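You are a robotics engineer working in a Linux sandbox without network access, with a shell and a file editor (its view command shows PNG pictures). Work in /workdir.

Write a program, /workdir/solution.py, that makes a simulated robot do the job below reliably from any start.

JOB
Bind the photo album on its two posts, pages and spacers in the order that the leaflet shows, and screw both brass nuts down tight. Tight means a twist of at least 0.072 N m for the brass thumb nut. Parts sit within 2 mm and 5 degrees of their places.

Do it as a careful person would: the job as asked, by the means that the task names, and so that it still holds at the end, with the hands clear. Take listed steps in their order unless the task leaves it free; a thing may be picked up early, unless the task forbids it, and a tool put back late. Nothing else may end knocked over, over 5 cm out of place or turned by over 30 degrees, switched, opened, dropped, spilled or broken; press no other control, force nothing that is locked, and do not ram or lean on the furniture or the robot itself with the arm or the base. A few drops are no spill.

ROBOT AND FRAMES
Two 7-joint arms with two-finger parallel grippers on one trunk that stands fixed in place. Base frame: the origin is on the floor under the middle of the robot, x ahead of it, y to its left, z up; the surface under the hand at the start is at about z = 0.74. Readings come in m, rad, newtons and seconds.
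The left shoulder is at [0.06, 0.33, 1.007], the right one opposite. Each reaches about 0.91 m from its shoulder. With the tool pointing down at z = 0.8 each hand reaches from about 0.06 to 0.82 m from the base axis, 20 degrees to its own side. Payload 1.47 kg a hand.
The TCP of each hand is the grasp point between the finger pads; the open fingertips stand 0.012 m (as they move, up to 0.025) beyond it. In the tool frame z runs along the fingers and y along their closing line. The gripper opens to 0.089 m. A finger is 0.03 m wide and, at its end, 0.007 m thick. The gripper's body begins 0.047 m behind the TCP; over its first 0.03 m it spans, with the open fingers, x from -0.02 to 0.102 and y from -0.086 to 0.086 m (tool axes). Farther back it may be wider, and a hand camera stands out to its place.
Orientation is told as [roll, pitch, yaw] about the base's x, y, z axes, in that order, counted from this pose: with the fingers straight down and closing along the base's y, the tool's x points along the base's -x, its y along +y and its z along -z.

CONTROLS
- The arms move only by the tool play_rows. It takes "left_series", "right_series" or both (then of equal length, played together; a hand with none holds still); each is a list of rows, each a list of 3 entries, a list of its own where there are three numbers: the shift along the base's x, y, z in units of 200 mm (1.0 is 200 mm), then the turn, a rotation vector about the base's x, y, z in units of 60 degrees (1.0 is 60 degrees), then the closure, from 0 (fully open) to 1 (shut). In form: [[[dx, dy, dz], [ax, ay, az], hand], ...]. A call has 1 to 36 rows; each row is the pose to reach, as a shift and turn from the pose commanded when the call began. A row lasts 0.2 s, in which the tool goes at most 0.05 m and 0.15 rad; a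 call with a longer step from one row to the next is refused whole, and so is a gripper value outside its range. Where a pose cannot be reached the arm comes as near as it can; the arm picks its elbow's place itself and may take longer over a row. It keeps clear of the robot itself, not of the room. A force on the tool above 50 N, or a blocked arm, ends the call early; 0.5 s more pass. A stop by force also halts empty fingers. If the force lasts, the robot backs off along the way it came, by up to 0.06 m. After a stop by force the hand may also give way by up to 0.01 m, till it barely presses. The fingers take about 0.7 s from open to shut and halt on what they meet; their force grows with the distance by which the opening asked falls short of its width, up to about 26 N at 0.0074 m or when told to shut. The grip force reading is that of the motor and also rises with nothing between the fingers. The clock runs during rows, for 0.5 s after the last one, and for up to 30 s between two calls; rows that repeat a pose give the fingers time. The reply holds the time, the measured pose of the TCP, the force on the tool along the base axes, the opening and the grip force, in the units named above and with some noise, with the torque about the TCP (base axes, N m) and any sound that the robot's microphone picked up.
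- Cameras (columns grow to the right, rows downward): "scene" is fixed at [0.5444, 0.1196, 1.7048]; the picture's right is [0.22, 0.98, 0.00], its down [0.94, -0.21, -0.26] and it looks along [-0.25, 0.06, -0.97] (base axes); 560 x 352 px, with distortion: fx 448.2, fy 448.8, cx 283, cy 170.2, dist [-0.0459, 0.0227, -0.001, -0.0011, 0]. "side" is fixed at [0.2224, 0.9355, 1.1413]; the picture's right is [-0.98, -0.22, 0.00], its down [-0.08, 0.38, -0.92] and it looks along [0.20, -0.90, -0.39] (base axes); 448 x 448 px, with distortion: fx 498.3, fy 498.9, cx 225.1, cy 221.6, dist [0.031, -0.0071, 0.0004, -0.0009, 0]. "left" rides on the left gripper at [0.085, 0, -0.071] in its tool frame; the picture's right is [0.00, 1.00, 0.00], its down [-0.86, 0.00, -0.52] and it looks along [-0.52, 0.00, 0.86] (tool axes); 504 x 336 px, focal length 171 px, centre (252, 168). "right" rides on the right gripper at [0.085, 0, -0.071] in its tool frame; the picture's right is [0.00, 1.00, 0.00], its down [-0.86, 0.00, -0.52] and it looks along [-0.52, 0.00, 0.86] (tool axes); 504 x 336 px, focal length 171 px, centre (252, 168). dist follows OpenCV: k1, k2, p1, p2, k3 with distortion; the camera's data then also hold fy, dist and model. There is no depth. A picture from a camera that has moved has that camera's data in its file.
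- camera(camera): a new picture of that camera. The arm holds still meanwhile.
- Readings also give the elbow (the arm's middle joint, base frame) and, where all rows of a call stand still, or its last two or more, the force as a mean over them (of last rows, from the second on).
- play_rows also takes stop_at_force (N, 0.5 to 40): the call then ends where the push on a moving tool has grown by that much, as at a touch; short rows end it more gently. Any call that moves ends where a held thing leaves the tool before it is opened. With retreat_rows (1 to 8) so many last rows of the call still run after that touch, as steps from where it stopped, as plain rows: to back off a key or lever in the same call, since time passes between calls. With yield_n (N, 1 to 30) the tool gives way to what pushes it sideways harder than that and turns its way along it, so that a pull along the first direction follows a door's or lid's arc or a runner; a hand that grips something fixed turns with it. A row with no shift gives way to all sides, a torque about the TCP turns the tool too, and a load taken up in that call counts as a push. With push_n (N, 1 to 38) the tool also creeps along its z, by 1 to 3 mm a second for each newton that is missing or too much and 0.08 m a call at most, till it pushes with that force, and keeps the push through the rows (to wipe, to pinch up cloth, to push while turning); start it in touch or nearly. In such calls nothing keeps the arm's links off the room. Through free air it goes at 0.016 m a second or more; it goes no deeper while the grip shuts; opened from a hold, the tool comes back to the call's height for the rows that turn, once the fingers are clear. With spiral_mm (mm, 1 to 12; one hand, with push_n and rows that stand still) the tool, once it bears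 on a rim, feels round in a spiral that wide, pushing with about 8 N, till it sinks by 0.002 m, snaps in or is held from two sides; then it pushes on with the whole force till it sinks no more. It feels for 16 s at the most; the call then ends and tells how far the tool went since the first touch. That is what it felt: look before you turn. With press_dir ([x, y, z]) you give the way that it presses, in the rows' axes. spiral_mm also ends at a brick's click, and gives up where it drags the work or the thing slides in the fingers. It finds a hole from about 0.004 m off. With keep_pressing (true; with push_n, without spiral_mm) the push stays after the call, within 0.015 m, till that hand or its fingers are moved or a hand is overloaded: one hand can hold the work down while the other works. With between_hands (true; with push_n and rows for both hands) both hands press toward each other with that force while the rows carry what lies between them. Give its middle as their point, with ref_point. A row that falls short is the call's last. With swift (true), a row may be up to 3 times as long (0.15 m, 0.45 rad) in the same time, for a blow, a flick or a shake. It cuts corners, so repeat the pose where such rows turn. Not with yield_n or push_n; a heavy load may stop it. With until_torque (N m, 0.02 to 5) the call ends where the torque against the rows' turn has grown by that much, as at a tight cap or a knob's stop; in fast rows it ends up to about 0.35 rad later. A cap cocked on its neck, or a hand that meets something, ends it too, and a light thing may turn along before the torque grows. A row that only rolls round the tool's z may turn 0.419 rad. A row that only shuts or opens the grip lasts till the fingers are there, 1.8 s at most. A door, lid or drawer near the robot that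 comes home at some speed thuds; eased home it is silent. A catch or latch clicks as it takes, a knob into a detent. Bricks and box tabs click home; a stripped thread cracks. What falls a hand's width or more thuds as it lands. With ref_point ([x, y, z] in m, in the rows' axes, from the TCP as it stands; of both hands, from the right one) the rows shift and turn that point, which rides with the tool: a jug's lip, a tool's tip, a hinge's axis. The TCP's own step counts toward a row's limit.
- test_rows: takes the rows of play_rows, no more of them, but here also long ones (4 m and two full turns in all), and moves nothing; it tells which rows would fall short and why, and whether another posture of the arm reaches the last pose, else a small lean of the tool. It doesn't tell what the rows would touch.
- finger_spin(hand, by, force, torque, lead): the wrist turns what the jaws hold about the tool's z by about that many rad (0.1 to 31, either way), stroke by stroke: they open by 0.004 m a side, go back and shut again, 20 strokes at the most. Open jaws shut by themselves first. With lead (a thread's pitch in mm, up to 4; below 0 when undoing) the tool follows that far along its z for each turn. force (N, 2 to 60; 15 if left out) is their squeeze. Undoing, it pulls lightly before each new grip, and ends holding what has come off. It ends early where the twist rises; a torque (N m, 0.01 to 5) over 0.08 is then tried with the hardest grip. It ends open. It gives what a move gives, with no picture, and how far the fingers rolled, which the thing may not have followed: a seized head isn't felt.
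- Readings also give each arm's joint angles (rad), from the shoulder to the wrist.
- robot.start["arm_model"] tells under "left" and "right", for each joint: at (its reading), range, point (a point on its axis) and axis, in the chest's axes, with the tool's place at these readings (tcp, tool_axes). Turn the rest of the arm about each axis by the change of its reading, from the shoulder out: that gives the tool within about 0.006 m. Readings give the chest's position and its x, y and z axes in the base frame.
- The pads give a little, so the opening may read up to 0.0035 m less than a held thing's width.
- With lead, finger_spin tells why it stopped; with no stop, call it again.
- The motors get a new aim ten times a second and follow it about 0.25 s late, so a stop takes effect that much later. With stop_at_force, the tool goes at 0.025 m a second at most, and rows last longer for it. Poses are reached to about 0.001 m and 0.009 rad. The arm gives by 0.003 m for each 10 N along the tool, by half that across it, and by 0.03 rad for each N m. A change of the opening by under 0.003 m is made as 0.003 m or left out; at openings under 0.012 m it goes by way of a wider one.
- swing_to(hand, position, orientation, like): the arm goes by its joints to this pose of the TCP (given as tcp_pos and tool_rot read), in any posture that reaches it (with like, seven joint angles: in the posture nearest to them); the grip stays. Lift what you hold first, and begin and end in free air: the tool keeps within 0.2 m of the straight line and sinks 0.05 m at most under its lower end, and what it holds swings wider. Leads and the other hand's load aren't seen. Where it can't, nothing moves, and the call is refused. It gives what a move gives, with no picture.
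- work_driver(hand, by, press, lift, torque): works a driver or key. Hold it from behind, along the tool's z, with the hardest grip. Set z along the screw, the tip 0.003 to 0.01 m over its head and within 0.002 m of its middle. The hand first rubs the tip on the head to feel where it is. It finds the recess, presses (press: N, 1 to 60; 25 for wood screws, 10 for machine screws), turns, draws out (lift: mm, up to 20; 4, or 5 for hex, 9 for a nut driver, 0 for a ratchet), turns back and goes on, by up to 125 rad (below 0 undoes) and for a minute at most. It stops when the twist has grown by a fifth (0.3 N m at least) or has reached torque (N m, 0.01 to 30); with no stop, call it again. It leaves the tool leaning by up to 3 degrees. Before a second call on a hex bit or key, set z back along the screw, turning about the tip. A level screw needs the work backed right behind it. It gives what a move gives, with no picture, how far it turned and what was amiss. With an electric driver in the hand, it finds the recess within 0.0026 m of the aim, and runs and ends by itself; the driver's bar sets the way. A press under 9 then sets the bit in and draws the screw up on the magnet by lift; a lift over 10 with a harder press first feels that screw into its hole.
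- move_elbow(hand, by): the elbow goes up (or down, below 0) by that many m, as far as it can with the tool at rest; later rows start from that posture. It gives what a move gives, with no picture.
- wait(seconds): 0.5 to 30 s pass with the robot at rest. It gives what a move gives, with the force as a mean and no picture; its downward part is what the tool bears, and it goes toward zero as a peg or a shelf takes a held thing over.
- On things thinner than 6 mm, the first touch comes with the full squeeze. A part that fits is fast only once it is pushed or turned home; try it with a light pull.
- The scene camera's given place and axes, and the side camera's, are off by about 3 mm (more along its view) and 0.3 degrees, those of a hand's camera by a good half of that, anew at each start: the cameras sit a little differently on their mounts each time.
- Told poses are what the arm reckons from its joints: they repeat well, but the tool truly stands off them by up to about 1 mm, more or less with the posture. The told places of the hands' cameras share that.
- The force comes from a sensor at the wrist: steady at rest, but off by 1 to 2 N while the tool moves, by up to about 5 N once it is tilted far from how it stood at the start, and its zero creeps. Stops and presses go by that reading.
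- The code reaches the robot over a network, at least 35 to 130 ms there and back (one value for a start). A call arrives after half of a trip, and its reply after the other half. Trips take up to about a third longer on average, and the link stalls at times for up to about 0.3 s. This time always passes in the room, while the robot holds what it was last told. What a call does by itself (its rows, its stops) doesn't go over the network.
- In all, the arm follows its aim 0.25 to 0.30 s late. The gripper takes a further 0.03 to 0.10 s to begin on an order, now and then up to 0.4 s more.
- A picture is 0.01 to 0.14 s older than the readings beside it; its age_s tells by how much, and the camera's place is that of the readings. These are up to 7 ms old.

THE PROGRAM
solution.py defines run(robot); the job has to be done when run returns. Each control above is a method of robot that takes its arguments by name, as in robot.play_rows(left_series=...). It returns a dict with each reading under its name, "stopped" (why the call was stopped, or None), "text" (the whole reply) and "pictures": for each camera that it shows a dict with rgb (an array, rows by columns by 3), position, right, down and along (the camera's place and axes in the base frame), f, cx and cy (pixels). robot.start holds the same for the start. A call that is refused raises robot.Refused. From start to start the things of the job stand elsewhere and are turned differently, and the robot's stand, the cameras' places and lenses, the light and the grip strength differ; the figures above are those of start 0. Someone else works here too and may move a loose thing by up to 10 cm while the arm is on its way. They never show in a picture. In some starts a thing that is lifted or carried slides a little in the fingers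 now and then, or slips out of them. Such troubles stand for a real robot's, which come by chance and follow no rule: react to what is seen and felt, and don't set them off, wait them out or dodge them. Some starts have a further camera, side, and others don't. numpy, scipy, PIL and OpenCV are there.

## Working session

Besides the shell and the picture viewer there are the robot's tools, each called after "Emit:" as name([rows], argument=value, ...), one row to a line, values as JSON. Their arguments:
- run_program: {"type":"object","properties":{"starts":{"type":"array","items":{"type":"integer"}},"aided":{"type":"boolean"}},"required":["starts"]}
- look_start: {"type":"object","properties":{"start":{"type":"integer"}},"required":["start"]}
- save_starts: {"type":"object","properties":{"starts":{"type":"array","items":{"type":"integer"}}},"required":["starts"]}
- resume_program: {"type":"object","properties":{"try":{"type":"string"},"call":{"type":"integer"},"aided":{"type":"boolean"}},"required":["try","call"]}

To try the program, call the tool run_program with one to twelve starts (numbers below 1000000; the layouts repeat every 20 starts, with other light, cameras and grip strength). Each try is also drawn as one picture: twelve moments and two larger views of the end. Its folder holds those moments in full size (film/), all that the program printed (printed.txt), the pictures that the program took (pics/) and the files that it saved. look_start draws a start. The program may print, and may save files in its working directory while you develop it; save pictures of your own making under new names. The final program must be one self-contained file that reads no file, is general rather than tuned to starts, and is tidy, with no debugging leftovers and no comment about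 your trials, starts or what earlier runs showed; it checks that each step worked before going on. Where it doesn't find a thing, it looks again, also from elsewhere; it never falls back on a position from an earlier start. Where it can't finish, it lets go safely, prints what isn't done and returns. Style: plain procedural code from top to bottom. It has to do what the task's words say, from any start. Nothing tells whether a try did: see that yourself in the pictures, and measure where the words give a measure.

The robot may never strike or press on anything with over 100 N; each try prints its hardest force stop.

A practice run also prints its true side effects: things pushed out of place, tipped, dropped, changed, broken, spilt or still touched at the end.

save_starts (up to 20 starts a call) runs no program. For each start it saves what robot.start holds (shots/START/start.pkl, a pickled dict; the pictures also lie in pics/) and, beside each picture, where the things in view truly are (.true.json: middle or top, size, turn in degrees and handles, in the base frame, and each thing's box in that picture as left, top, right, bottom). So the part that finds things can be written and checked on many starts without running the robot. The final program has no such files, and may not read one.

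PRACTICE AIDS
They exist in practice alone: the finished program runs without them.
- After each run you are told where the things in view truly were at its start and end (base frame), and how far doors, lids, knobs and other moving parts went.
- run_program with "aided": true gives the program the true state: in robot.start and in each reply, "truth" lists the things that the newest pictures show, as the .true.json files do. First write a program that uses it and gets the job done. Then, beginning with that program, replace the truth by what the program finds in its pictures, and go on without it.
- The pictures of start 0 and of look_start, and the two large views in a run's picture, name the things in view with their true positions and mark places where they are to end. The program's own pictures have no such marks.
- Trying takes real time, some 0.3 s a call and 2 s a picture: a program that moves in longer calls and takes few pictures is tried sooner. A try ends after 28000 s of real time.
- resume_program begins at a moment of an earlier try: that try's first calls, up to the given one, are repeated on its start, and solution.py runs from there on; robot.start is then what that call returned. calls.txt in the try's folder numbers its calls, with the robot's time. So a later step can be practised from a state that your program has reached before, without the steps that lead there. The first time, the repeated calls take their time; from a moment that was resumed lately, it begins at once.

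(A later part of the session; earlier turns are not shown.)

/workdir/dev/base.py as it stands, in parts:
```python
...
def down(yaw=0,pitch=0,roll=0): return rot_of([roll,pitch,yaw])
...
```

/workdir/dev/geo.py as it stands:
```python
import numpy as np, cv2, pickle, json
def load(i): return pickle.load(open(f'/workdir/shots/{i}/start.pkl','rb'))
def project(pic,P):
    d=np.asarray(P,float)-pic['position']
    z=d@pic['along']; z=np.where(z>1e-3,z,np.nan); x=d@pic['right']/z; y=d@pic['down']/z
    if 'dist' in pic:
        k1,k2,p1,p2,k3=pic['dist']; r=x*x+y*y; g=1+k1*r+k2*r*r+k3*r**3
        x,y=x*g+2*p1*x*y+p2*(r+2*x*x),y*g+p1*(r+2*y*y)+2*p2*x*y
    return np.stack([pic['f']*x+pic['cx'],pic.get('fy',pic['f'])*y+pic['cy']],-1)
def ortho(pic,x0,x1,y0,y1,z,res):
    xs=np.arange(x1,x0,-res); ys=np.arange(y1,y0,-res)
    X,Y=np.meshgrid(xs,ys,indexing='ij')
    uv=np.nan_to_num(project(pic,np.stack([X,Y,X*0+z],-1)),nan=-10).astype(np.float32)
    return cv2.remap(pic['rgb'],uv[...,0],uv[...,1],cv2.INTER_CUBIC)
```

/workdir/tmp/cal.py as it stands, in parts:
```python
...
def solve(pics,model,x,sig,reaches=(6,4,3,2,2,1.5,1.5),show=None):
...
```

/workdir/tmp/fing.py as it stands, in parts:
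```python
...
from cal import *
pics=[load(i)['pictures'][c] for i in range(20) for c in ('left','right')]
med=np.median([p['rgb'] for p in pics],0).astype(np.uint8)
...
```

View /workdir/tmp/a.png

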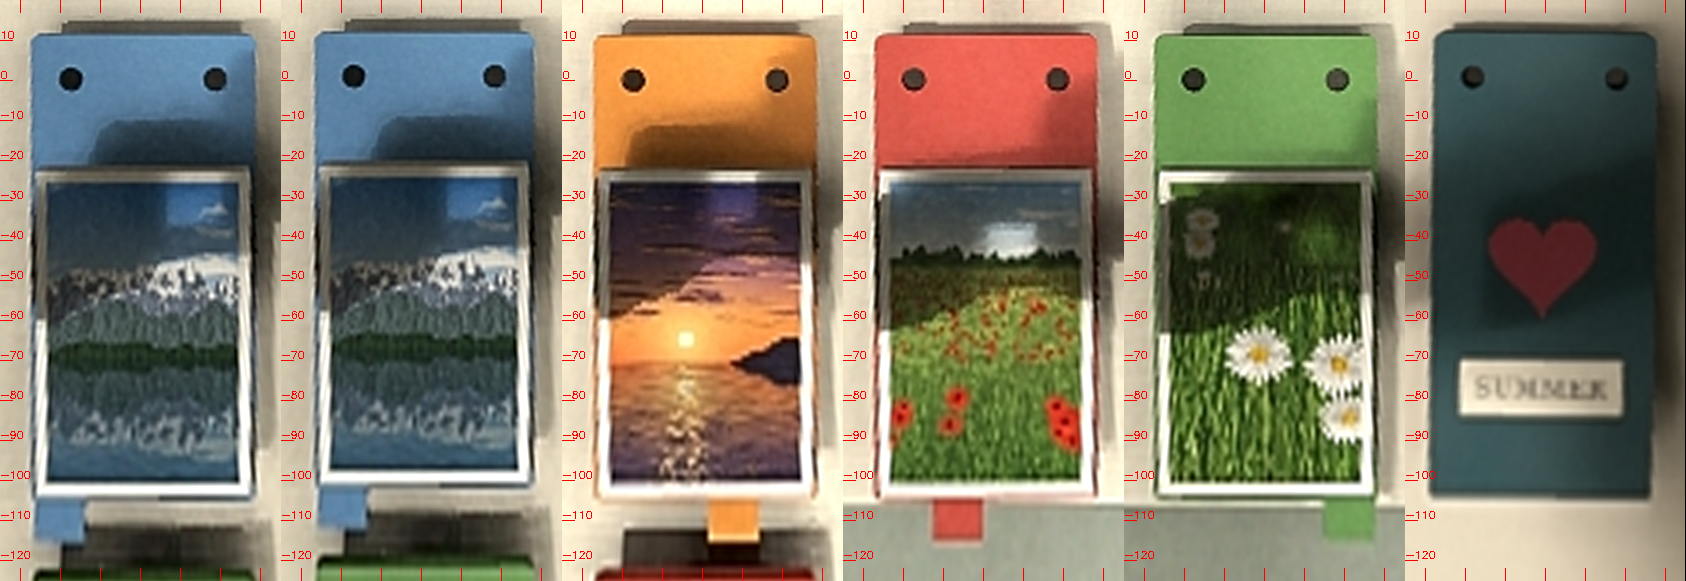

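```bash
cd /workdir; mkdir -p src; cat > src/a_head.py <<'E'
"""Bind the photo album: thread pages, spacers and cover on the two posts, then screw both nuts down."""
import cv2
import numpy as np
from scipy.ndimage import gaussian_filter1d
from scipy.spatial.transform import Rotation

MM = 0.001
PI = np.pi
HANDS = ("left", "right")
SIDE = {"left": 1, "right": -1}
UP = np.array([0.0, 0.0, 1.0])

# Heights in the base frame (m).
TABLE = 0.740
BOARD = TABLE + 8 * MM
RIBS = TABLE + 15.8 * MM
TRAVEL = TABLE + 0.085

# Sizes (mm). A flat part's frame lies midway between its holes or posts, on the plate's underside,
# with x towards the spine and z up.
PAGES = ("blue", "red", "orange", "green")
TAB = {"blue": 21, "red": 7, "orange": -7, "green": -21}
PLATE = {
    "page": dict(x=(-105, 11), half=28, thick=2.5, under=0, grip=-12),
    "spacer": dict(x=(-11, 11), half=28, thick=3, under=0, grip=0),
    "cover": dict(x=(-105, 11), half=28, thick=4, under=3, grip=-12),
    "back": dict(x=(-107, 13), half=30, thick=4, under=0, grip=-40),
}
POST_Y, POST_RADIUS, POST_TOP, HOLE_RADIUS = 18, 2.35, 40, 3
NUT_RADIUS, NUT_HEIGHT = 7.5, 13
BOARD_HALF = (140, 125)
FULL_GAP = 88.9

# Hue, its tolerance (degrees) and the range of saturation, after white balance.
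COLOURS = {
    "teal": (185, 13, 0.20, 0.70),
    "blue": (208, 12, 0.25, 0.70),
    "red": (7, 13, 0.40, 0.90),
    "orange": (32, 13, 0.48, 0.90),
    "green": (101, 20, 0.27, 0.60),
    "tan": (37, 10, 0.25, 0.50),
    "pink": (348, 16, 0.30, 0.80),
    "brass": (44, 12, 0.54, 1.10),
    "plain": (0, 999, -1.0, 0.21),
}

# What the program knows: the robot, its last readings, the commanded poses and the things seen.
state = {}


class Failed(Exception):
    """A step that could not be done."""


# ---------------------------------------------------------------- geometry

def wrap(angle):
    return (angle + PI) % (2 * PI) - PI


def rotation(vector):
    return Rotation.from_rotvec(vector).as_matrix()


def frame(position, axes=np.eye(3)):
    pose = np.eye(4)
    pose[:3, :3], pose[:3, 3] = axes, position
    return pose


def flat(position, yaw):
    return frame(position, rotation(yaw * UP))


def place_of(pose, millimetres):
    """Points given in mm in a thing's frame, in m in the base frame."""
    return np.asarray(millimetres, float) * MM @ pose[:3, :3].T + pose[:3, 3]


def yaw_of(pose):
    return np.arctan2(-pose[0, 1], pose[1, 1])


def lean_of(pose):
    return np.arccos(np.clip(abs(pose[2, 2]), 0, 1))


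def apart(a, b):
    """Horizontal distance between two places."""
    return np.hypot(a[0] - b[0], a[1] - b[1])


def kind_of(part):
    return "page" if part in PAGES else part


def colour_of(part):
    return {"spacer": "tan", "cover": "teal", "back": "teal"}.get(part, part)


E
cat > src/b_arm.py <<'E'
# ---------------------------------------------------------------- arms

def tool(position, yaw, tilt=0.0):
    """A tool pose: fingers down, turned by yaw, and leaning by tilt so that its camera rises."""
    return frame(position, Rotation.from_euler("yz", [tilt, yaw]).as_matrix() @ np.diag([-1.0, 1.0, -1.0]))


def finger_length(gap):
    """How far (mm) the fingertips stand beyond the TCP at an opening (mm)."""
    return np.sqrt(55 ** 2 - (gap / 2 - 9) ** 2) - 29.8


def read(reply):
    state["now"] = reply
    return reply


def measured(hand):
    now = state["now"]
    axes = Rotation.from_euler("xyz", now[hand + "_tool_rot"]).as_matrix() @ np.diag([-1.0, 1.0, -1.0])
    return frame(now[hand + "_tcp_pos"], axes)


def opening(hand):
    return state["now"][hand + "_width"] / MM


def shoulder(hand):
    return np.array(state["model"][hand]["point"][0]) + state["now"]["chest position"]


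def reach(hand, position):
    return apart(shoulder(hand), position)


def bearing(hand, position):
    """The angle by which the arm has to swing inward to point at a place."""
    offset = position - shoulder(hand)
    return -SIDE[hand] * np.arctan2(offset[1], offset[0])


def wrist_angle(hand, pose):
    """The last joint's angle at a pose, with the elbow straight above the arm."""
    return wrap(bearing(hand, pose[:3, 3]) - PI + SIDE[hand] * yaw_of(pose))


def forward(hand, joints):
    """The tool's pose, and each joint's point and axis."""
    model = state["model"][hand]
    link, points, axes = frame(state["now"]["chest position"]), [], []
    for point, axis, angle in zip(np.array(model["point"]), np.array(model["axis"]), joints - model["at"]):
        axis = axis / np.linalg.norm(axis)
        points.append(place_of(link, point / MM))
        axes.append(link[:3, :3] @ axis)
        turn = rotation(axis * angle)
        link = link @ frame(point - turn @ point, turn)
    return link @ frame(model["tcp"], np.array(model["tool_axes"]).T), np.array(points), np.array(axes)


def posture(hand, pose):
    """Joint angles that reach a pose with the elbow up, away from the wall; None if there are none."""
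    joints = np.array([bearing(hand, pose[:3, 3]), 0.3, 0, 1.8, 0, 1.0, wrist_angle(hand, pose)])
    free = [0, 1, 3, 4, 5, 6]
    for _ in range(60):
        at, points, axes = forward(hand, joints)
        turn = Rotation.from_matrix(pose[:3, :3] @ at[:3, :3].T).as_rotvec()
        error = np.r_[pose[:3, 3] - at[:3, 3], 0.3 * turn]
        if np.linalg.norm(error) < 0.3 * MM:
            return joints
        jacobian = np.vstack([np.cross(axes, at[:3, 3] - points).T, 0.3 * axes.T])[:, free]
        step = jacobian.T @ np.linalg.solve(jacobian @ jacobian.T + 1e-4 * np.eye(6), error)
        joints[free] += step / max(1, np.abs(step).max() / 0.4)
    return None


def margin(hand, pose):
    """How far (rad) the arm is from its joints' ends and from being stretched straight at a pose."""
    joints = posture(hand, pose)
    if joints is None:
        return -1.0
    low, high = np.array(state["model"][hand]["range"]).T
    return min((joints - low).min(), (high - joints).min(), joints[3] - 0.6)


def swing(hand, pose):
    """Go through free air to a pose, in the posture with the elbow up."""
    joints = posture(hand, pose)
    if joints is None:
        raise Failed("a pose is out of the %s arm's reach" % hand)
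    angles = Rotation.from_matrix(pose[:3, :3] @ np.diag([-1.0, 1.0, -1.0])).as_euler("xyz")
    reply = read(state["robot"].swing_to(hand=hand, position=pose[:3, 3].tolist(), orientation=angles.tolist(),
                                         like=joints.tolist()))
    state["aim"][hand] = measured(hand) if reply["stopped"] else pose


def play(hand, poses, **options):
    """Play rows through the given tool poses. Returns why they were stopped, or None."""
    start, closure = state["aim"][hand], float(np.clip(1 - state["gap"][hand] / FULL_GAP, 0, 1))
    rows = [[((pose[:3, 3] - start[:3, 3]) / 0.2).tolist(),
             (Rotation.from_matrix(pose[:3, :3] @ start[:3, :3].T).as_rotvec() / (PI / 3)).tolist(), closure]
            for pose in poses]
    stopped = read(state["robot"].play_rows(**{hand + "_series": rows}, **options))["stopped"]
    way = poses[-1][:3, 3] - start[:3, 3]
    if not stopped:
        state["aim"][hand] = poses[-1]
    elif "row's line" in stopped and np.linalg.norm(way) > 0.1 * MM:
        share = (measured(hand)[:3, 3] - start[:3, 3]) @ way / (way @ way)
        state["aim"][hand] = frame(start[:3, 3] + share * way, start[:3, :3])
    else:
        state["aim"][hand] = measured(hand)
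    return stopped


def move(hand, goal, step=30, rest=1, **options):
    """Move straight to a pose by step mm a row, turning the way that the wrist's range allows."""
    start = state["aim"][hand]
    shift = goal[:3, 3] - start[:3, 3]
    wrist = state["now"][hand + "_joint angles"][6] + bearing(hand, goal[:3, 3]) - bearing(hand, start[:3, 3])
    spin = wrap(yaw_of(goal) - yaw_of(start))
    if abs(wrist + SIDE[hand] * spin) > PI + 0.15 and abs(spin) > 0.3:
        spin -= 2 * PI * np.sign(spin)
    bend = Rotation.from_matrix(rotation(-spin * UP) @ goal[:3, :3] @ start[:3, :3].T).as_rotvec()
    count = int(max(np.linalg.norm(shift) / (step * MM), np.hypot(spin, np.linalg.norm(bend)) / 0.14)) + 1
    poses = [frame(start[:3, 3] + share * shift, rotation(share * spin * UP) @ rotation(share * bend) @ start[:3, :3])
             for share in np.arange(1, count + 1) / count]
    batch = 20 if abs(spin) > 2.8 else 32
    for first in range(0, count, batch):
        stopped = play(hand, poses[first:first + batch] + [goal] * (rest if first + batch >= count else 0), **options)
        if stopped:
            return stopped
    return None


def at_height(pose, z):
    return frame([pose[0, 3], pose[1, 3], z], pose[:3, :3])


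def rise(hand, z=TRAVEL, step=20):
    if state["aim"][hand][2, 3] < z - 0.5 * MM:
        move(hand, at_height(state["aim"][hand], z), step=step, rest=0)


def lower(hand, z, step, force=3.0):
    """Go straight down, gently. Returns why that was stopped, or None."""
    return move(hand, at_height(state["aim"][hand], z), step=step, stop_at_force=force)


def settle(hand, goal):
    """Go to a pose and trim away what the motors' dead band leaves of the sideways error."""
    stopped = move(hand, goal, step=10, rest=2)
    for _ in range(4):
        error = (goal[:3, 3] - measured(hand)[:3, 3]) * [1, 1, 0]
        if stopped or np.linalg.norm(error) < 0.35 * MM:
            break
        stopped = play(hand, [frame(0.7 * error) @ state["aim"][hand]] * 2)
    return stopped


def set_gap(hand, gap):
    """Open or shut the fingers to a gap (mm) and return the opening reached."""
    state["gap"][hand] = gap
    play(hand, [state["aim"][hand]] * 3)
    return opening(hand)


def park(hand):
    """Take a hand up and out of the other one's way."""
    rise(hand)
    goal = tool([0.42, 0.46 if hand == "left" else -0.20, TABLE + 0.17], PI)
    if np.linalg.norm(goal - state["aim"][hand]) > 0.01:
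        move(hand, goal, step=45, rest=0)


def travel(hand, goal):
    """Take an empty, open hand over everything on the table to a pose."""
    other = HANDS[1 - HANDS.index(hand)]
    if apart(state["aim"][other][:3, 3], goal[:3, 3]) < 0.36:
        park(other)
    state["gap"][hand] = FULL_GAP
    if apart(state["aim"][hand][:3, 3], goal[:3, 3]) > 0.01 or abs(wrap(yaw_of(goal) - yaw_of(state["aim"][hand]))) > 0.1:
        rise(hand)
        move(hand, at_height(goal, max(goal[2, 3], TRAVEL)), step=45, rest=0)
    if abs(state["now"][hand + "_joint angles"][2]) > 0.45:
        swing(hand, at_height(goal, max(goal[2, 3], TRAVEL + 0.02)))
    move(hand, goal, rest=2)


def nearer_hand(position):
    """The hand for which a place lies best: not stretched out, and not folded up."""
    return min(HANDS, key=lambda hand: abs(reach(hand, position) - 0.42))


E
cat > src/c_see.py <<'E'
# ---------------------------------------------------------------- pictures

def project(pic, points):
    offset = np.asarray(points, float) - pic["position"]
    depth = np.maximum(offset @ pic["along"], 1e-3)
    x, y = np.clip(offset @ pic["right"] / depth, -4, 4), np.clip(offset @ pic["down"] / depth, -4, 4)
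    if "dist" in pic:
        k1, k2, p1, p2, k3 = pic["dist"]
        r = x * x + y * y
        gain = 1 + k1 * r + k2 * r ** 2 + k3 * r ** 3
        x, y = x * gain + 2 * p1 * x * y + p2 * (r + 2 * x * x), y * gain + p1 * (r + 2 * y * y) + 2 * p2 * x * y
    return np.stack([pic["f"] * x + pic["cx"] - 0.5, pic.get("fy", pic["f"]) * y + pic["cy"] - 0.5], -1)


def sample(image, pixels, method=cv2.INTER_LINEAR):
    """An image's values at a two-dimensional array of pixel places; zero outside it."""
    pixels = np.float32(pixels)
    return cv2.remap(image, pixels[..., 0], pixels[..., 1], method)


def grid(centre, half, z, cell):
    """A level grid of points about a centre; rows run along y and columns along x."""
    x, y = (centre[k] + np.arange(-half[k], half[k], cell) for k in (0, 1))
    return np.stack(np.broadcast_arrays(x[None, :], y[:, None], z), -1)


def free_view(pic, pose, gap):
    """A mask of the pixels of a hand's picture that its own gripper does not hide."""
    mask = np.ones(pic["rgb"].shape[:2], np.float32)
    mask[292:] = 0
    tip, inner = finger_length(gap), gap / 2
    for side in (1, -1):
        for near, far in (((inner - 0.3, inner + 9, tip), (inner - 0.3, inner + 15, tip - 36)),
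                          ((inner - 2, inner + 22, tip - 28), (20, 75, -45))):
            corners = [(x, side * y, z) for *ys, z in (near, far) for y in ys for x in (-16, 17)]
            cv2.fillConvexPoly(mask, cv2.convexHull(np.int32(np.round(project(pic, place_of(pose, corners))))), 0)
    return cv2.erode(mask, np.ones((3, 3)))


def white_balance(pic):
    """Gains that give the table, the commonest pale surface in the work area, its grey-green."""
    colours = sample(pic["image"], project(pic, grid((0.48, 0.1), (0.16, 0.6), TABLE, 5 * MM))).reshape(-1, 3)
    pale = (colours.min(1) > 45) & (colours.max(1) < 245) & (np.ptp(colours, axis=1) < 0.3 * colours.max(1))
    colours = colours[pale]
    if len(colours) < 100:
        return np.ones(3)
    greenness = colours[:, 1] / colours[:, 0]
    table = np.median(colours[greenness > np.median(greenness)], 0)
    return table.mean() / table * [0.985, 1.06, 0.955]


def prepare(camera, reply):
    """A reply's picture with its camera's place corrected, a mask of the free view, and hue and saturation."""
    pic = dict(reply["pictures"][camera], camera=camera, like={})
    pic["image"] = np.float32(pic["rgb"])
    pic["free"] = np.ones(pic["rgb"].shape[:2], np.float32)
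    if camera in HANDS:
        pic["tool"] = measured(camera)
        pic["position"] = pic["position"] + pic["tool"][:3, :3] @ state["mount"].get(camera, np.zeros(3))
        pic["free"] = free_view(pic, pic["tool"], opening(camera))
    if camera not in state["balance"]:
        state["balance"][camera] = white_balance(pic)
    balanced = cv2.GaussianBlur(pic["image"], (0, 0), 0.6) * np.float32(state["balance"][camera] / 255)
    pic["hsv"] = cv2.cvtColor(balanced, cv2.COLOR_RGB2HSV)
    return pic


def look(camera):
    return prepare(camera, read(state["robot"].camera(camera=camera)))


def likeness(pic, colour):
    """For each pixel, from 0 to 1, how well it matches one of the COLOURS."""
    if colour not in pic["like"]:
        hue, saturation, value = np.moveaxis(pic["hsv"], 2, 0)
        middle, spread, low, high = COLOURS[colour]
        terms = (2 - np.abs((hue - middle + 180) % 360 - 180) / spread * 1.5, (saturation - low) / 0.08 + 0.5,
                 (high - saturation) / 0.08 + 0.5, (value - 0.04) / 0.05)
        pic["like"][colour] = np.float32(np.prod(np.clip(terms, 0, 1), 0))
    return pic["like"][colour]


# ---------------------------------------------------------------- finding things roughly: templates

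def template(part):
    """Patches (colour, x range, y range, weight) in a part's frame; a perfect match scores about 1."""
    plate, colour = PLATE[kind_of(part)], colour_of(part)
    (tail, head), half = plate["x"], plate["half"]
    if part in PAGES:
        tail = -22
    patches = [(colour, tail + 1, head - 1, 1 - half, half - 1, 0.7 if part in PAGES else 1.0),
               (colour, head + 1.5, head + 6, -half, half, -0.25),
               (colour, tail, head, half + 1.5, half + 6, -0.25), (colour, tail, head, -half - 6, -half - 1.5, -0.25)]
    if part in PAGES:
        return patches + [(colour, -114, -106, TAB[part] - 5, TAB[part] + 5, 0.2), ("plain", -99, -27, -22, 22, -0.25),
                          ("plain", -26, -22.5, -25, 25, 0.15), ("plain", -100, -26, 23, 26, 0.05),
                          ("plain", -100, -26, -26, -23, 0.05)]
    patches.append((colour, tail - 6, tail - 1.5, -half, half, -0.25))
    if part == "cover":
        patches += [("pink", -50, -38, -7, 7, 0.2), ("teal", -84, -72, -19, 19, -0.4)]
    if part == "back":
        patches += [("pink", -60, -34, -7, 7, -0.6), ("plain", -84, -10, -19, 19, -1.0)]
    return patches


def match(pic, patches, layer, points, yaws):
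    """The best score, and its yaw, of a template laid at each point of a grid."""
    cell = (points[0, 1, 0] - points[0, 0, 0]) / MM
    pixels = project(pic, points)
    free = sample(pic["free"], pixels)
    size = int(np.hypot(np.abs([p[1:3] for p in patches]).max(), np.abs([p[3:5] for p in patches]).max()) / cell) + 1
    steps = np.arange(-size, size + 1) * cell
    layers = {name: sample(layer(pic, name), pixels) * free for name in {p[0] for p in patches}}
    scores = np.zeros((len(yaws),) + free.shape, np.float32)
    for score, yaw in zip(scores, yaws):
        x = steps[None, :] * np.cos(yaw) + steps[:, None] * np.sin(yaw)
        y = steps[:, None] * np.cos(yaw) - steps[None, :] * np.sin(yaw)
        for name, values in layers.items():
            kernel = np.zeros(x.shape, np.float32)
            for _, x0, x1, y0, y1, weight in (p for p in patches if p[0] == name):
                inside = (np.clip(np.minimum(x - x0, x1 - x) / cell + 0.5, 0, 1)
                          * np.clip(np.minimum(y - y0, y1 - y) / cell + 0.5, 0, 1))
                kernel += weight * inside / inside.sum()
            score += cv2.filter2D(values, -1, kernel, borderType=cv2.BORDER_CONSTANT)
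    return scores.max(0), np.asarray(yaws)[scores.argmax(0)]


def search(pic, part, z, centre=(0.48, 0.1), half=(0.3, 0.56), cell=2.5 * MM, yaws=None):
    """The likeliest poses of a part that lies at height z, each with its score, the best first."""
    if yaws is None:
        yaws = np.radians(np.arange(-90, 90, 7.5) if part in ("spacer", "back") else np.arange(-180, 180, 7.5))
    points = grid(centre, half, z + PLATE[kind_of(part)]["thick"] * MM, cell)
    score, yaw = match(pic, template(part), likeness, points, yaws)
    found = []
    while len(found) < 5 and score.max() > 0.35:
        best = np.unravel_index(score.argmax(), score.shape)
        found.append((float(score[best]), flat([*points[best][:2], z], yaw[best])))
        score[np.linalg.norm(points - points[best], axis=2) < 0.022] = 0
    return found


# ---------------------------------------------------------------- finding things exactly: edges

def line(a, b, outward, count):
    """Edge samples along a line: rows of point (mm), direction and outward direction."""
    a, b = np.array(a, float), np.array(b, float)
    points = a + (b - a) * (np.arange(count)[:, None] + 0.5) / count
    return np.hstack([points, np.tile(np.r_[(b - a) / np.linalg.norm(b - a), outward], (count, 1))])


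def arc(centre, radius, angles):
    outward = np.stack([np.cos(angles), np.sin(angles), 0 * angles], 1)
    return np.hstack([centre + radius * outward, np.cross(UP, outward), outward])


def plate_edges(part, eye):
    """The outline of a part's plain plate as seen from eye (mm, in its frame)."""
    plate = PLATE[kind_of(part)]
    (tail, head), half, top = plate["x"], plate["half"], plate["thick"]
    z = -plate["under"] if eye[0] > head else top
    edges = [line((head, 4 - half, z), (head, half - 4, z), (1, 0, 0), 20)]
    if part in PAGES:
        edges.append(line((-22.5, -22, top), (-22.5, 22, top), (-1, 0, 0), 1)[:0])
        tail = -23
    else:
        z = 0 if eye[0] < tail else top
        edges.append(line((tail, 4 - half, z), (tail, half - 4, z), (-1, 0, 0), 16))
    for side in (1, -1):
        z = 0 if side * eye[1] > half else top
        edges.append(line((tail + 3, side * half, z), (head - 3, side * half, z), (0, side, 0), 8 + (head - tail) // 6))
    return np.vstack(edges)


def hole_edges(part):
    top = PLATE[kind_of(part)]["thick"]
    return np.vstack([arc((0, side * POST_Y, top), HOLE_RADIUS, np.arange(12) * PI / 6) for side in (1, -1)])


def post_edges(eye, bottom):
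    """The outlines of both posts, from a height (mm) up to their tips."""
    edges = []
    for side in (1, -1):
        centre = np.array([0, side * POST_Y, 0])
        facing = np.arctan2(eye[1] - centre[1], eye[0] - centre[0])
        for outward in (np.array([-np.sin(facing), np.cos(facing), 0]) * way for way in (1, -1)):
            foot = centre + POST_RADIUS * outward
            edges.append(line(foot + bottom * UP, foot + (POST_TOP - 1) * UP, outward, 8))
        edges.append(arc(centre + (POST_TOP - 1) * UP, POST_RADIUS, facing + PI + np.linspace(-1.1, 1.1, 5)))
    return np.vstack(edges)


def find_edges(pic, pose, edges, span, colour):
    """Search span pixels across each edge: for where a colour ends, or without one for the sharpest change.

    Returns the pixel found, the edge's normal in the picture, and whether it is in view and was found.
    """
    pixels = project(pic, place_of(pose, edges[:, :3]))
    along = project(pic, place_of(pose, edges[:, :3] + 0.1 * edges[:, 3:6])) - pixels
    normal = along[:, ::-1] * [1, -1] / (np.linalg.norm(along, axis=1, keepdims=True) + 1e-9)
    outward = project(pic, place_of(pose, edges[:, :3] + 0.1 * edges[:, 6:9])) - pixels
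    normal *= np.where((normal * outward).sum(1) < 0, -1, 1)[:, None]
    steps = np.arange(-span - 2, span + 2.01, 0.25)
    path = pixels[:, None] + normal[:, None] * steps[None, :, None]
    if colour:
        slope = -gaussian_filter1d(sample(likeness(pic, colour), path), 4, axis=1, order=1, mode="nearest") * 30
    else:
        slope = gaussian_filter1d(sample(pic["image"], path, cv2.INTER_CUBIC), 2.5, axis=1, order=1, mode="nearest")
        slope = np.linalg.norm(slope, axis=2)
    peak = (slope * (1 - 0.3 * (steps / span) ** 2))[:, 8:-8].argmax(1) + 8
    before, top, after = (slope[np.arange(len(peak)), peak + k] for k in (-1, 0, 1))
    offset = steps[peak] + 0.25 * np.clip((before - after) / (2 * (before - 2 * top + after) - 1e-9), -2, 2)
    seen = sample(pic["free"], path[:, [len(steps) // 2 - 6, len(steps) // 2 + 6]]).min(1) > 0.99
    return pixels + normal * offset[:, None], normal, seen, seen & (top > 1.0) & (peak > 8) & (peak < len(steps) - 9)


def fit(pics, pose, edges_from, spread, spans, colour=None):
    """Move a pose till the edges that edges_from(eye) lists lie on those in the pictures.

    spread tells how far it may be off: x, y, z in mm and three turns in degrees, in its own frame.
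    Returns the pose and the share of the edges in view that agree with it.
    """
    def moved(change):
        return pose @ frame(change[:3] * MM, rotation(np.radians(change[3:])))

    def misses(change):
        return np.concatenate([((project(pic, place_of(moved(change), edges[:, :3])) - pixel) * normal).sum(1)[found]
                               for pic, edges, (pixel, normal, _, found) in views])

    change, prior = np.zeros(6), 1 / np.square(np.maximum(spread, 1e-3))
    for span in spans:
        views = []
        for pic in pics:
            edges = edges_from(place_of(np.linalg.inv(moved(change)), pic["position"] / MM) / MM)
            views.append((pic, edges, find_edges(pic, moved(change), edges, span, colour)))
        for _ in range(3):
            miss = misses(change)
            jacobian = np.stack([(misses(change + 0.01 * axis) - miss) / 0.01 for axis in np.eye(6)], 1)
            weighted = jacobian.T / (1 + (miss / (0.25 * span)) ** 2)
            change -= np.linalg.solve(weighted @ jacobian + np.diag(prior), weighted @ miss + prior * change)
    seen = sum(view[2][2].sum() for view in views)
    return moved(change), (np.abs(misses(change)) < 0.9).sum() / max(seen, 0.5 * sum(len(view[1]) for view in views))


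def calibrate(hand, pic):
    """Find how the camera sits on its mount from where it sees the open fingers."""
    edges = np.vstack([edge for side in (1, -1) for edge in (
        line((14.6, side * 52.3, 9.5), (14.6, side * 52.3, -3), (0, side, 0), 10),
        line((10.6, side * 44.8, 11.05), (-11.8, side * 44.8, 11.05), (0, -side, 0), 14),
        line((-14.8, side * 44.8, 8), (-14.8, side * 44.8, -17), (0, -side, 0), 12),
        line((14.6, side * 47.3, 11.05), (14.6, side * 51.3, 11.05), (0, 0, 1), 3))])
    nominal = frame(pic["position"], pic["tool"][:3, :3]) @ frame([-0.085, 0, 0.071])
    whole = dict(pic, free=np.ones_like(pic["free"]))
    fingers, share = fit([whole], nominal, lambda eye: edges, (3, 3, 3, 0, 0, 0), (7, 5, 3, 2, 1.5, 1.5))
    if share > 0.75:
        state["mount"][hand] = -(np.linalg.inv(nominal) @ fingers)[:3, 3]
    return share > 0.75


def fit_plate(pic, part, pose, spread):
    """A flat part's exact pose from a rough one, and how well the picture agrees."""
    def with_holes(eye):
        return np.vstack([plate_edges(part, eye), hole_edges(part)])

    pose, rough = fit([pic], pose, lambda eye: plate_edges(part, eye), spread, (8, 5, 3), colour_of(part))
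    outline = (lambda eye: plate_edges(part, eye)) if part == "back" else with_holes
    pose, share = fit([pic], pose, outline, np.minimum(spread, 2), (2, 1.5, 1.5))
    return pose, min(share, rough + 0.3)


E
cat > tmp/t1.py <<'E'
import sys,time; sys.path.insert(0,'dev'); sys.path.insert(0,'tmp')
from geo import load; from tr import truth
for f in ('a_head','b_arm','c_see'): exec(open(f'src/{f}.py').read())
import pickle
np.set_printoptions(precision=2,suppress=True,linewidth=200)
NAME={'blue':'lake page','red':'poppies page','orange':'sunset page','green':'daisies page','spacer':'spacer strip','cover':'album cover','back':'album back'}
def tpose(t,part):
    off={'page':52,'spacer':0,'cover':47,'back':47}[kind_of(part)]
    T=flat(t['centre'],np.radians(t['yaw']+90)); return flat(place_of(T,(off,0,0)),yaw_of(T))
if __name__=='__main__':
  for st in (2,4):
    PP=pickle.load(open(f'runs/004_start{st}/pics.pkl','rb')); tr=PP[0]['truth']; s=load(st)
    state.update(mount={},balance={},now=s)
    for h in HANDS:
        print(calibrate(h,prepare(h,s)),state['mount'][h]*1e3,state['balance'][h])
    def get(k):
        state['now']=PP[k]['state']; return prepare(PP[k]['cam'],{'pictures':{PP[k]['cam']:PP[k]['pic']}})
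    for part in NAME:
        for k in (1,2,3):
            pic=get(k); t0=time.time(); F=search(pic,part,TABLE if part=='back' else RIBS)
            print(part,k,'%.2fs'%(time.time()-t0),[(round(sc,2),round(min(apart(p[:3,3],tpose(t,part)[:3,3]) for t in tr if t['name']==NAME[part])*1e3),round(np.degrees(yaw_of(p)))) for sc,p in F])
    for k,part in ((14,'blue'),(15,'orange'),(16,'red'),(17,'green'),(28,'cover'),(29,'spacer'),(20,'back'),(18,'back')):
        pic=get(k); T=tpose([t for t in tr if t['name']==NAME[part]][0],part); T[2,3]=TABLE if part=='back' else RIBS
        p,q=fit_plate(pic,part,T@flat([0.002,-0.002,0.001],0.04),(4,4,4,0,0,5))
        d=np.linalg.inv(T)@p; print(part,d[:3,3]*1e3,np.degrees(yaw_of(d)).round(2),round(q,2))
E
python3 tmp/t1.py
```

```text
True [-0.73  1.6   3.35] [0.97 1.01 1.02]
True [-1.55 -0.94  3.54] [0.96 0.99 1.05]
blue 1 0.57s []
blue 2 0.53s [(0.82, 0, 0), (0.52, 22, -180), (0.39, 22, -128)]
blue 3 0.57s [(0.76, 9, 0), (0.52, 22, 98), (0.49, 14, -98), (0.37, 28, 172), (0.37, 100, -180)]
red 1 0.55s []
red 2 0.56s [(0.94, 3, 0), (0.44, 21, 172), (0.41, 126, -180), (0.4, 25, 15), (0.38, 30, -15)]
red 3 0.59s []
orange 1 0.58s []
orange 2 0.62s [(0.96, 0, 0), (0.46, 120, -180), (0.41, 22, -150), (0.41, 120, -165), (0.4, 28, -15)]
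orange 3 0.61s [(0.72, 9, 0)]
green 1 0.59s [(0.86, 6, 0), (0.46, 87, 172), (0.46, 47, -180), (0.43, 18, 15), (0.43, 104, 172)]
green 2 0.58s [(0.98, 1, 0), (0.51, 104, 172), (0.47, 49, -180), (0.42, 126, -180), (0.41, 71, -90)]
green 3 0.56s [(0.73, 10, 0), (0.49, 96, -180), (0.39, 83, 165), (0.37, 18, -128)]
spacer 1 0.19s [(0.92, 3, 0), (0.9, 4, 0), (0.89, 4, 0), (0.5, 276, -7), (0.5, 243, 7)]
spacer 2 0.17s [(0.85, 2, 0), (0.83, 2, 0), (0.83, 2, 0), (0.42, 410, 45), (0.41, 524, 82)]
spacer 3 0.19s [(0.92, 6, 0), (0.92, 6, 0), (0.91, 6, 0), (0.71, 245, -82), (0.69, 238, 0)]
cover 1 0.55s [(0.79, 1, 0), (0.54, 216, -60), (0.54, 308, 120), (0.5, 23, -30), (0.5, 59, -180)]
cover 2 0.51s [(0.6, 241, -60), (0.5, 329, 120), (0.48, 299, 120), (0.4, 271, -60), (0.36, 266, 30)]
cover 3 0.50s [(0.81, 6, 0), (0.52, 55, -180), (0.51, 20, -30), (0.51, 235, -60), (0.5, 323, 120)]
back 1 0.38s [(0.94, 97, -60), (0.6, 93, -82), (0.53, 92, -38), (0.53, 75, -60), (0.52, 120, -60)]
back 2 0.38s [(0.9, 96, -60), (0.6, 119, -60), (0.57, 93, -82), (0.5, 74, -60), (0.49, 91, -38)]
back 3 0.40s [(0.91, 94, -60), (0.57, 89, -82), (0.56, 115, -68), (0.54, 94, -38), (0.49, 72, -60)]
blue [-0.2  -0.28  0.45] 0.15 0.99
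orange [-0.47 -0.7  -0.24] 0.01 0.99
red [-0.59 -0.62 -0.33] 0.06 1.0
green [-0.61 -0.45 -0.1 ] 0.06 1.0
cover [ 0.43  0.27 -1.73] -0.04 0.82
spacer [ 2.11 -0.55  0.79] -0.23 0.77
back [-0.4   0.47  0.94] -0.2 0.97
back [-0.21  0.35  1.17] -0.13 0.95
True [-0.21  0.81 -0.15] [0.96 1.01 1.03]
True [-0.88  0.48  0.8 ] [0.95 1.02 1.03]
blue 1 0.54s []
blue 2 0.51s [(0.35, 35, 0)]
blue 3 0.52s [(0.8, 9, 0), (0.55, 32, 98), (0.52, 27, -98), (0.45, 115, -180), (0.42, 43, -180)]
red 1 0.51s []
red 2 0.53s [(0.99, 1, 0), (0.47, 21, -180), (0.43, 25, 15), (0.41, 124, -180), (0.4, 28, -15)]
red 3 0.52s [(0.9, 8, 0), (0.41, 31, 15), (0.41, 29, 172), (0.39, 25, -15), (0.36, 132, -180)]
orange 1 0.53s []
orange 2 0.50s []
orange 3 0.53s [(0.9, 9, 0), (0.38, 123, -180), (0.36, 29, 15)]
green 1 0.49s [(0.65, 8, 0), (0.5, 50, 172), (0.49, 30, -15), (0.47, 87, 172), (0.4, 107, 165)]
green 2 0.49s [(1.04, 1, 0), (0.54, 104, -180), (0.48, 39, 0), (0.42, 71, -90), (0.41, 126, -180)]
green 3 0.49s [(0.95, 8, 0), (0.57, 112, 172), (0.48, 62, -165), (0.44, 96, 165), (0.43, 15, -30)]
spacer 1 0.16s [(0.95, 3, 0), (0.93, 2, 0), (0.51, 246, -82), (0.5, 302, -82), (0.5, 253, 0)]
spacer 2 0.16s [(0.82, 3, 0), (0.82, 6, 0), (0.39, 20, 7), (0.38, 25, -7), (0.37, 17, -7)]
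spacer 3 0.17s [(0.93, 7, 0), (0.93, 7, 0), (0.92, 7, 0), (0.67, 295, 7), (0.51, 244, 7)]
cover 1 0.48s [(0.7, 1, 0), (0.56, 90, -180), (0.53, 254, -142), (0.53, 287, 38), (0.52, 63, 90)]
cover 2 0.46s [(0.56, 277, -142), (0.52, 310, 38), (0.45, 297, 38), (0.41, 284, -142), (0.37, 248, -53)]
cover 3 0.48s [(0.84, 7, 0), (0.53, 305, 38), (0.52, 272, -142), (0.51, 68, -180), (0.5, 30, 30)]
back 1 0.35s [(0.93, 2, 38), (0.56, 22, 53), (0.54, 24, 15), (0.53, 25, 38), (0.49, 22, 38)]
back 2 0.37s [(0.93, 3, 38), (0.59, 25, 38), (0.57, 21, 22), (0.51, 26, 60), (0.5, 22, 38)]
back 3 0.36s [(0.91, 10, 38), (0.62, 27, 38), (0.56, 14, 15), (0.55, 33, 60), (0.44, 19, 30)]
blue [ 0.05 -0.88  0.5 ] -0.11 1.0
orange [-0.16 -0.86 -0.02] 0.1 1.0
red [-0.2  -0.77 -0.24] -0.08 0.99
green [-0.28 -0.49 -0.  ] -0.06 0.99
cover [-1.28  0.45 -1.37] 0.34 0.86
spacer [ 0.1  -0.54  0.01] -0.04 0.94
back [-0.68 -0.39  1.52] 0.04 0.92
back [-0.55 -0.74  0.83] -0.03 0.99
```

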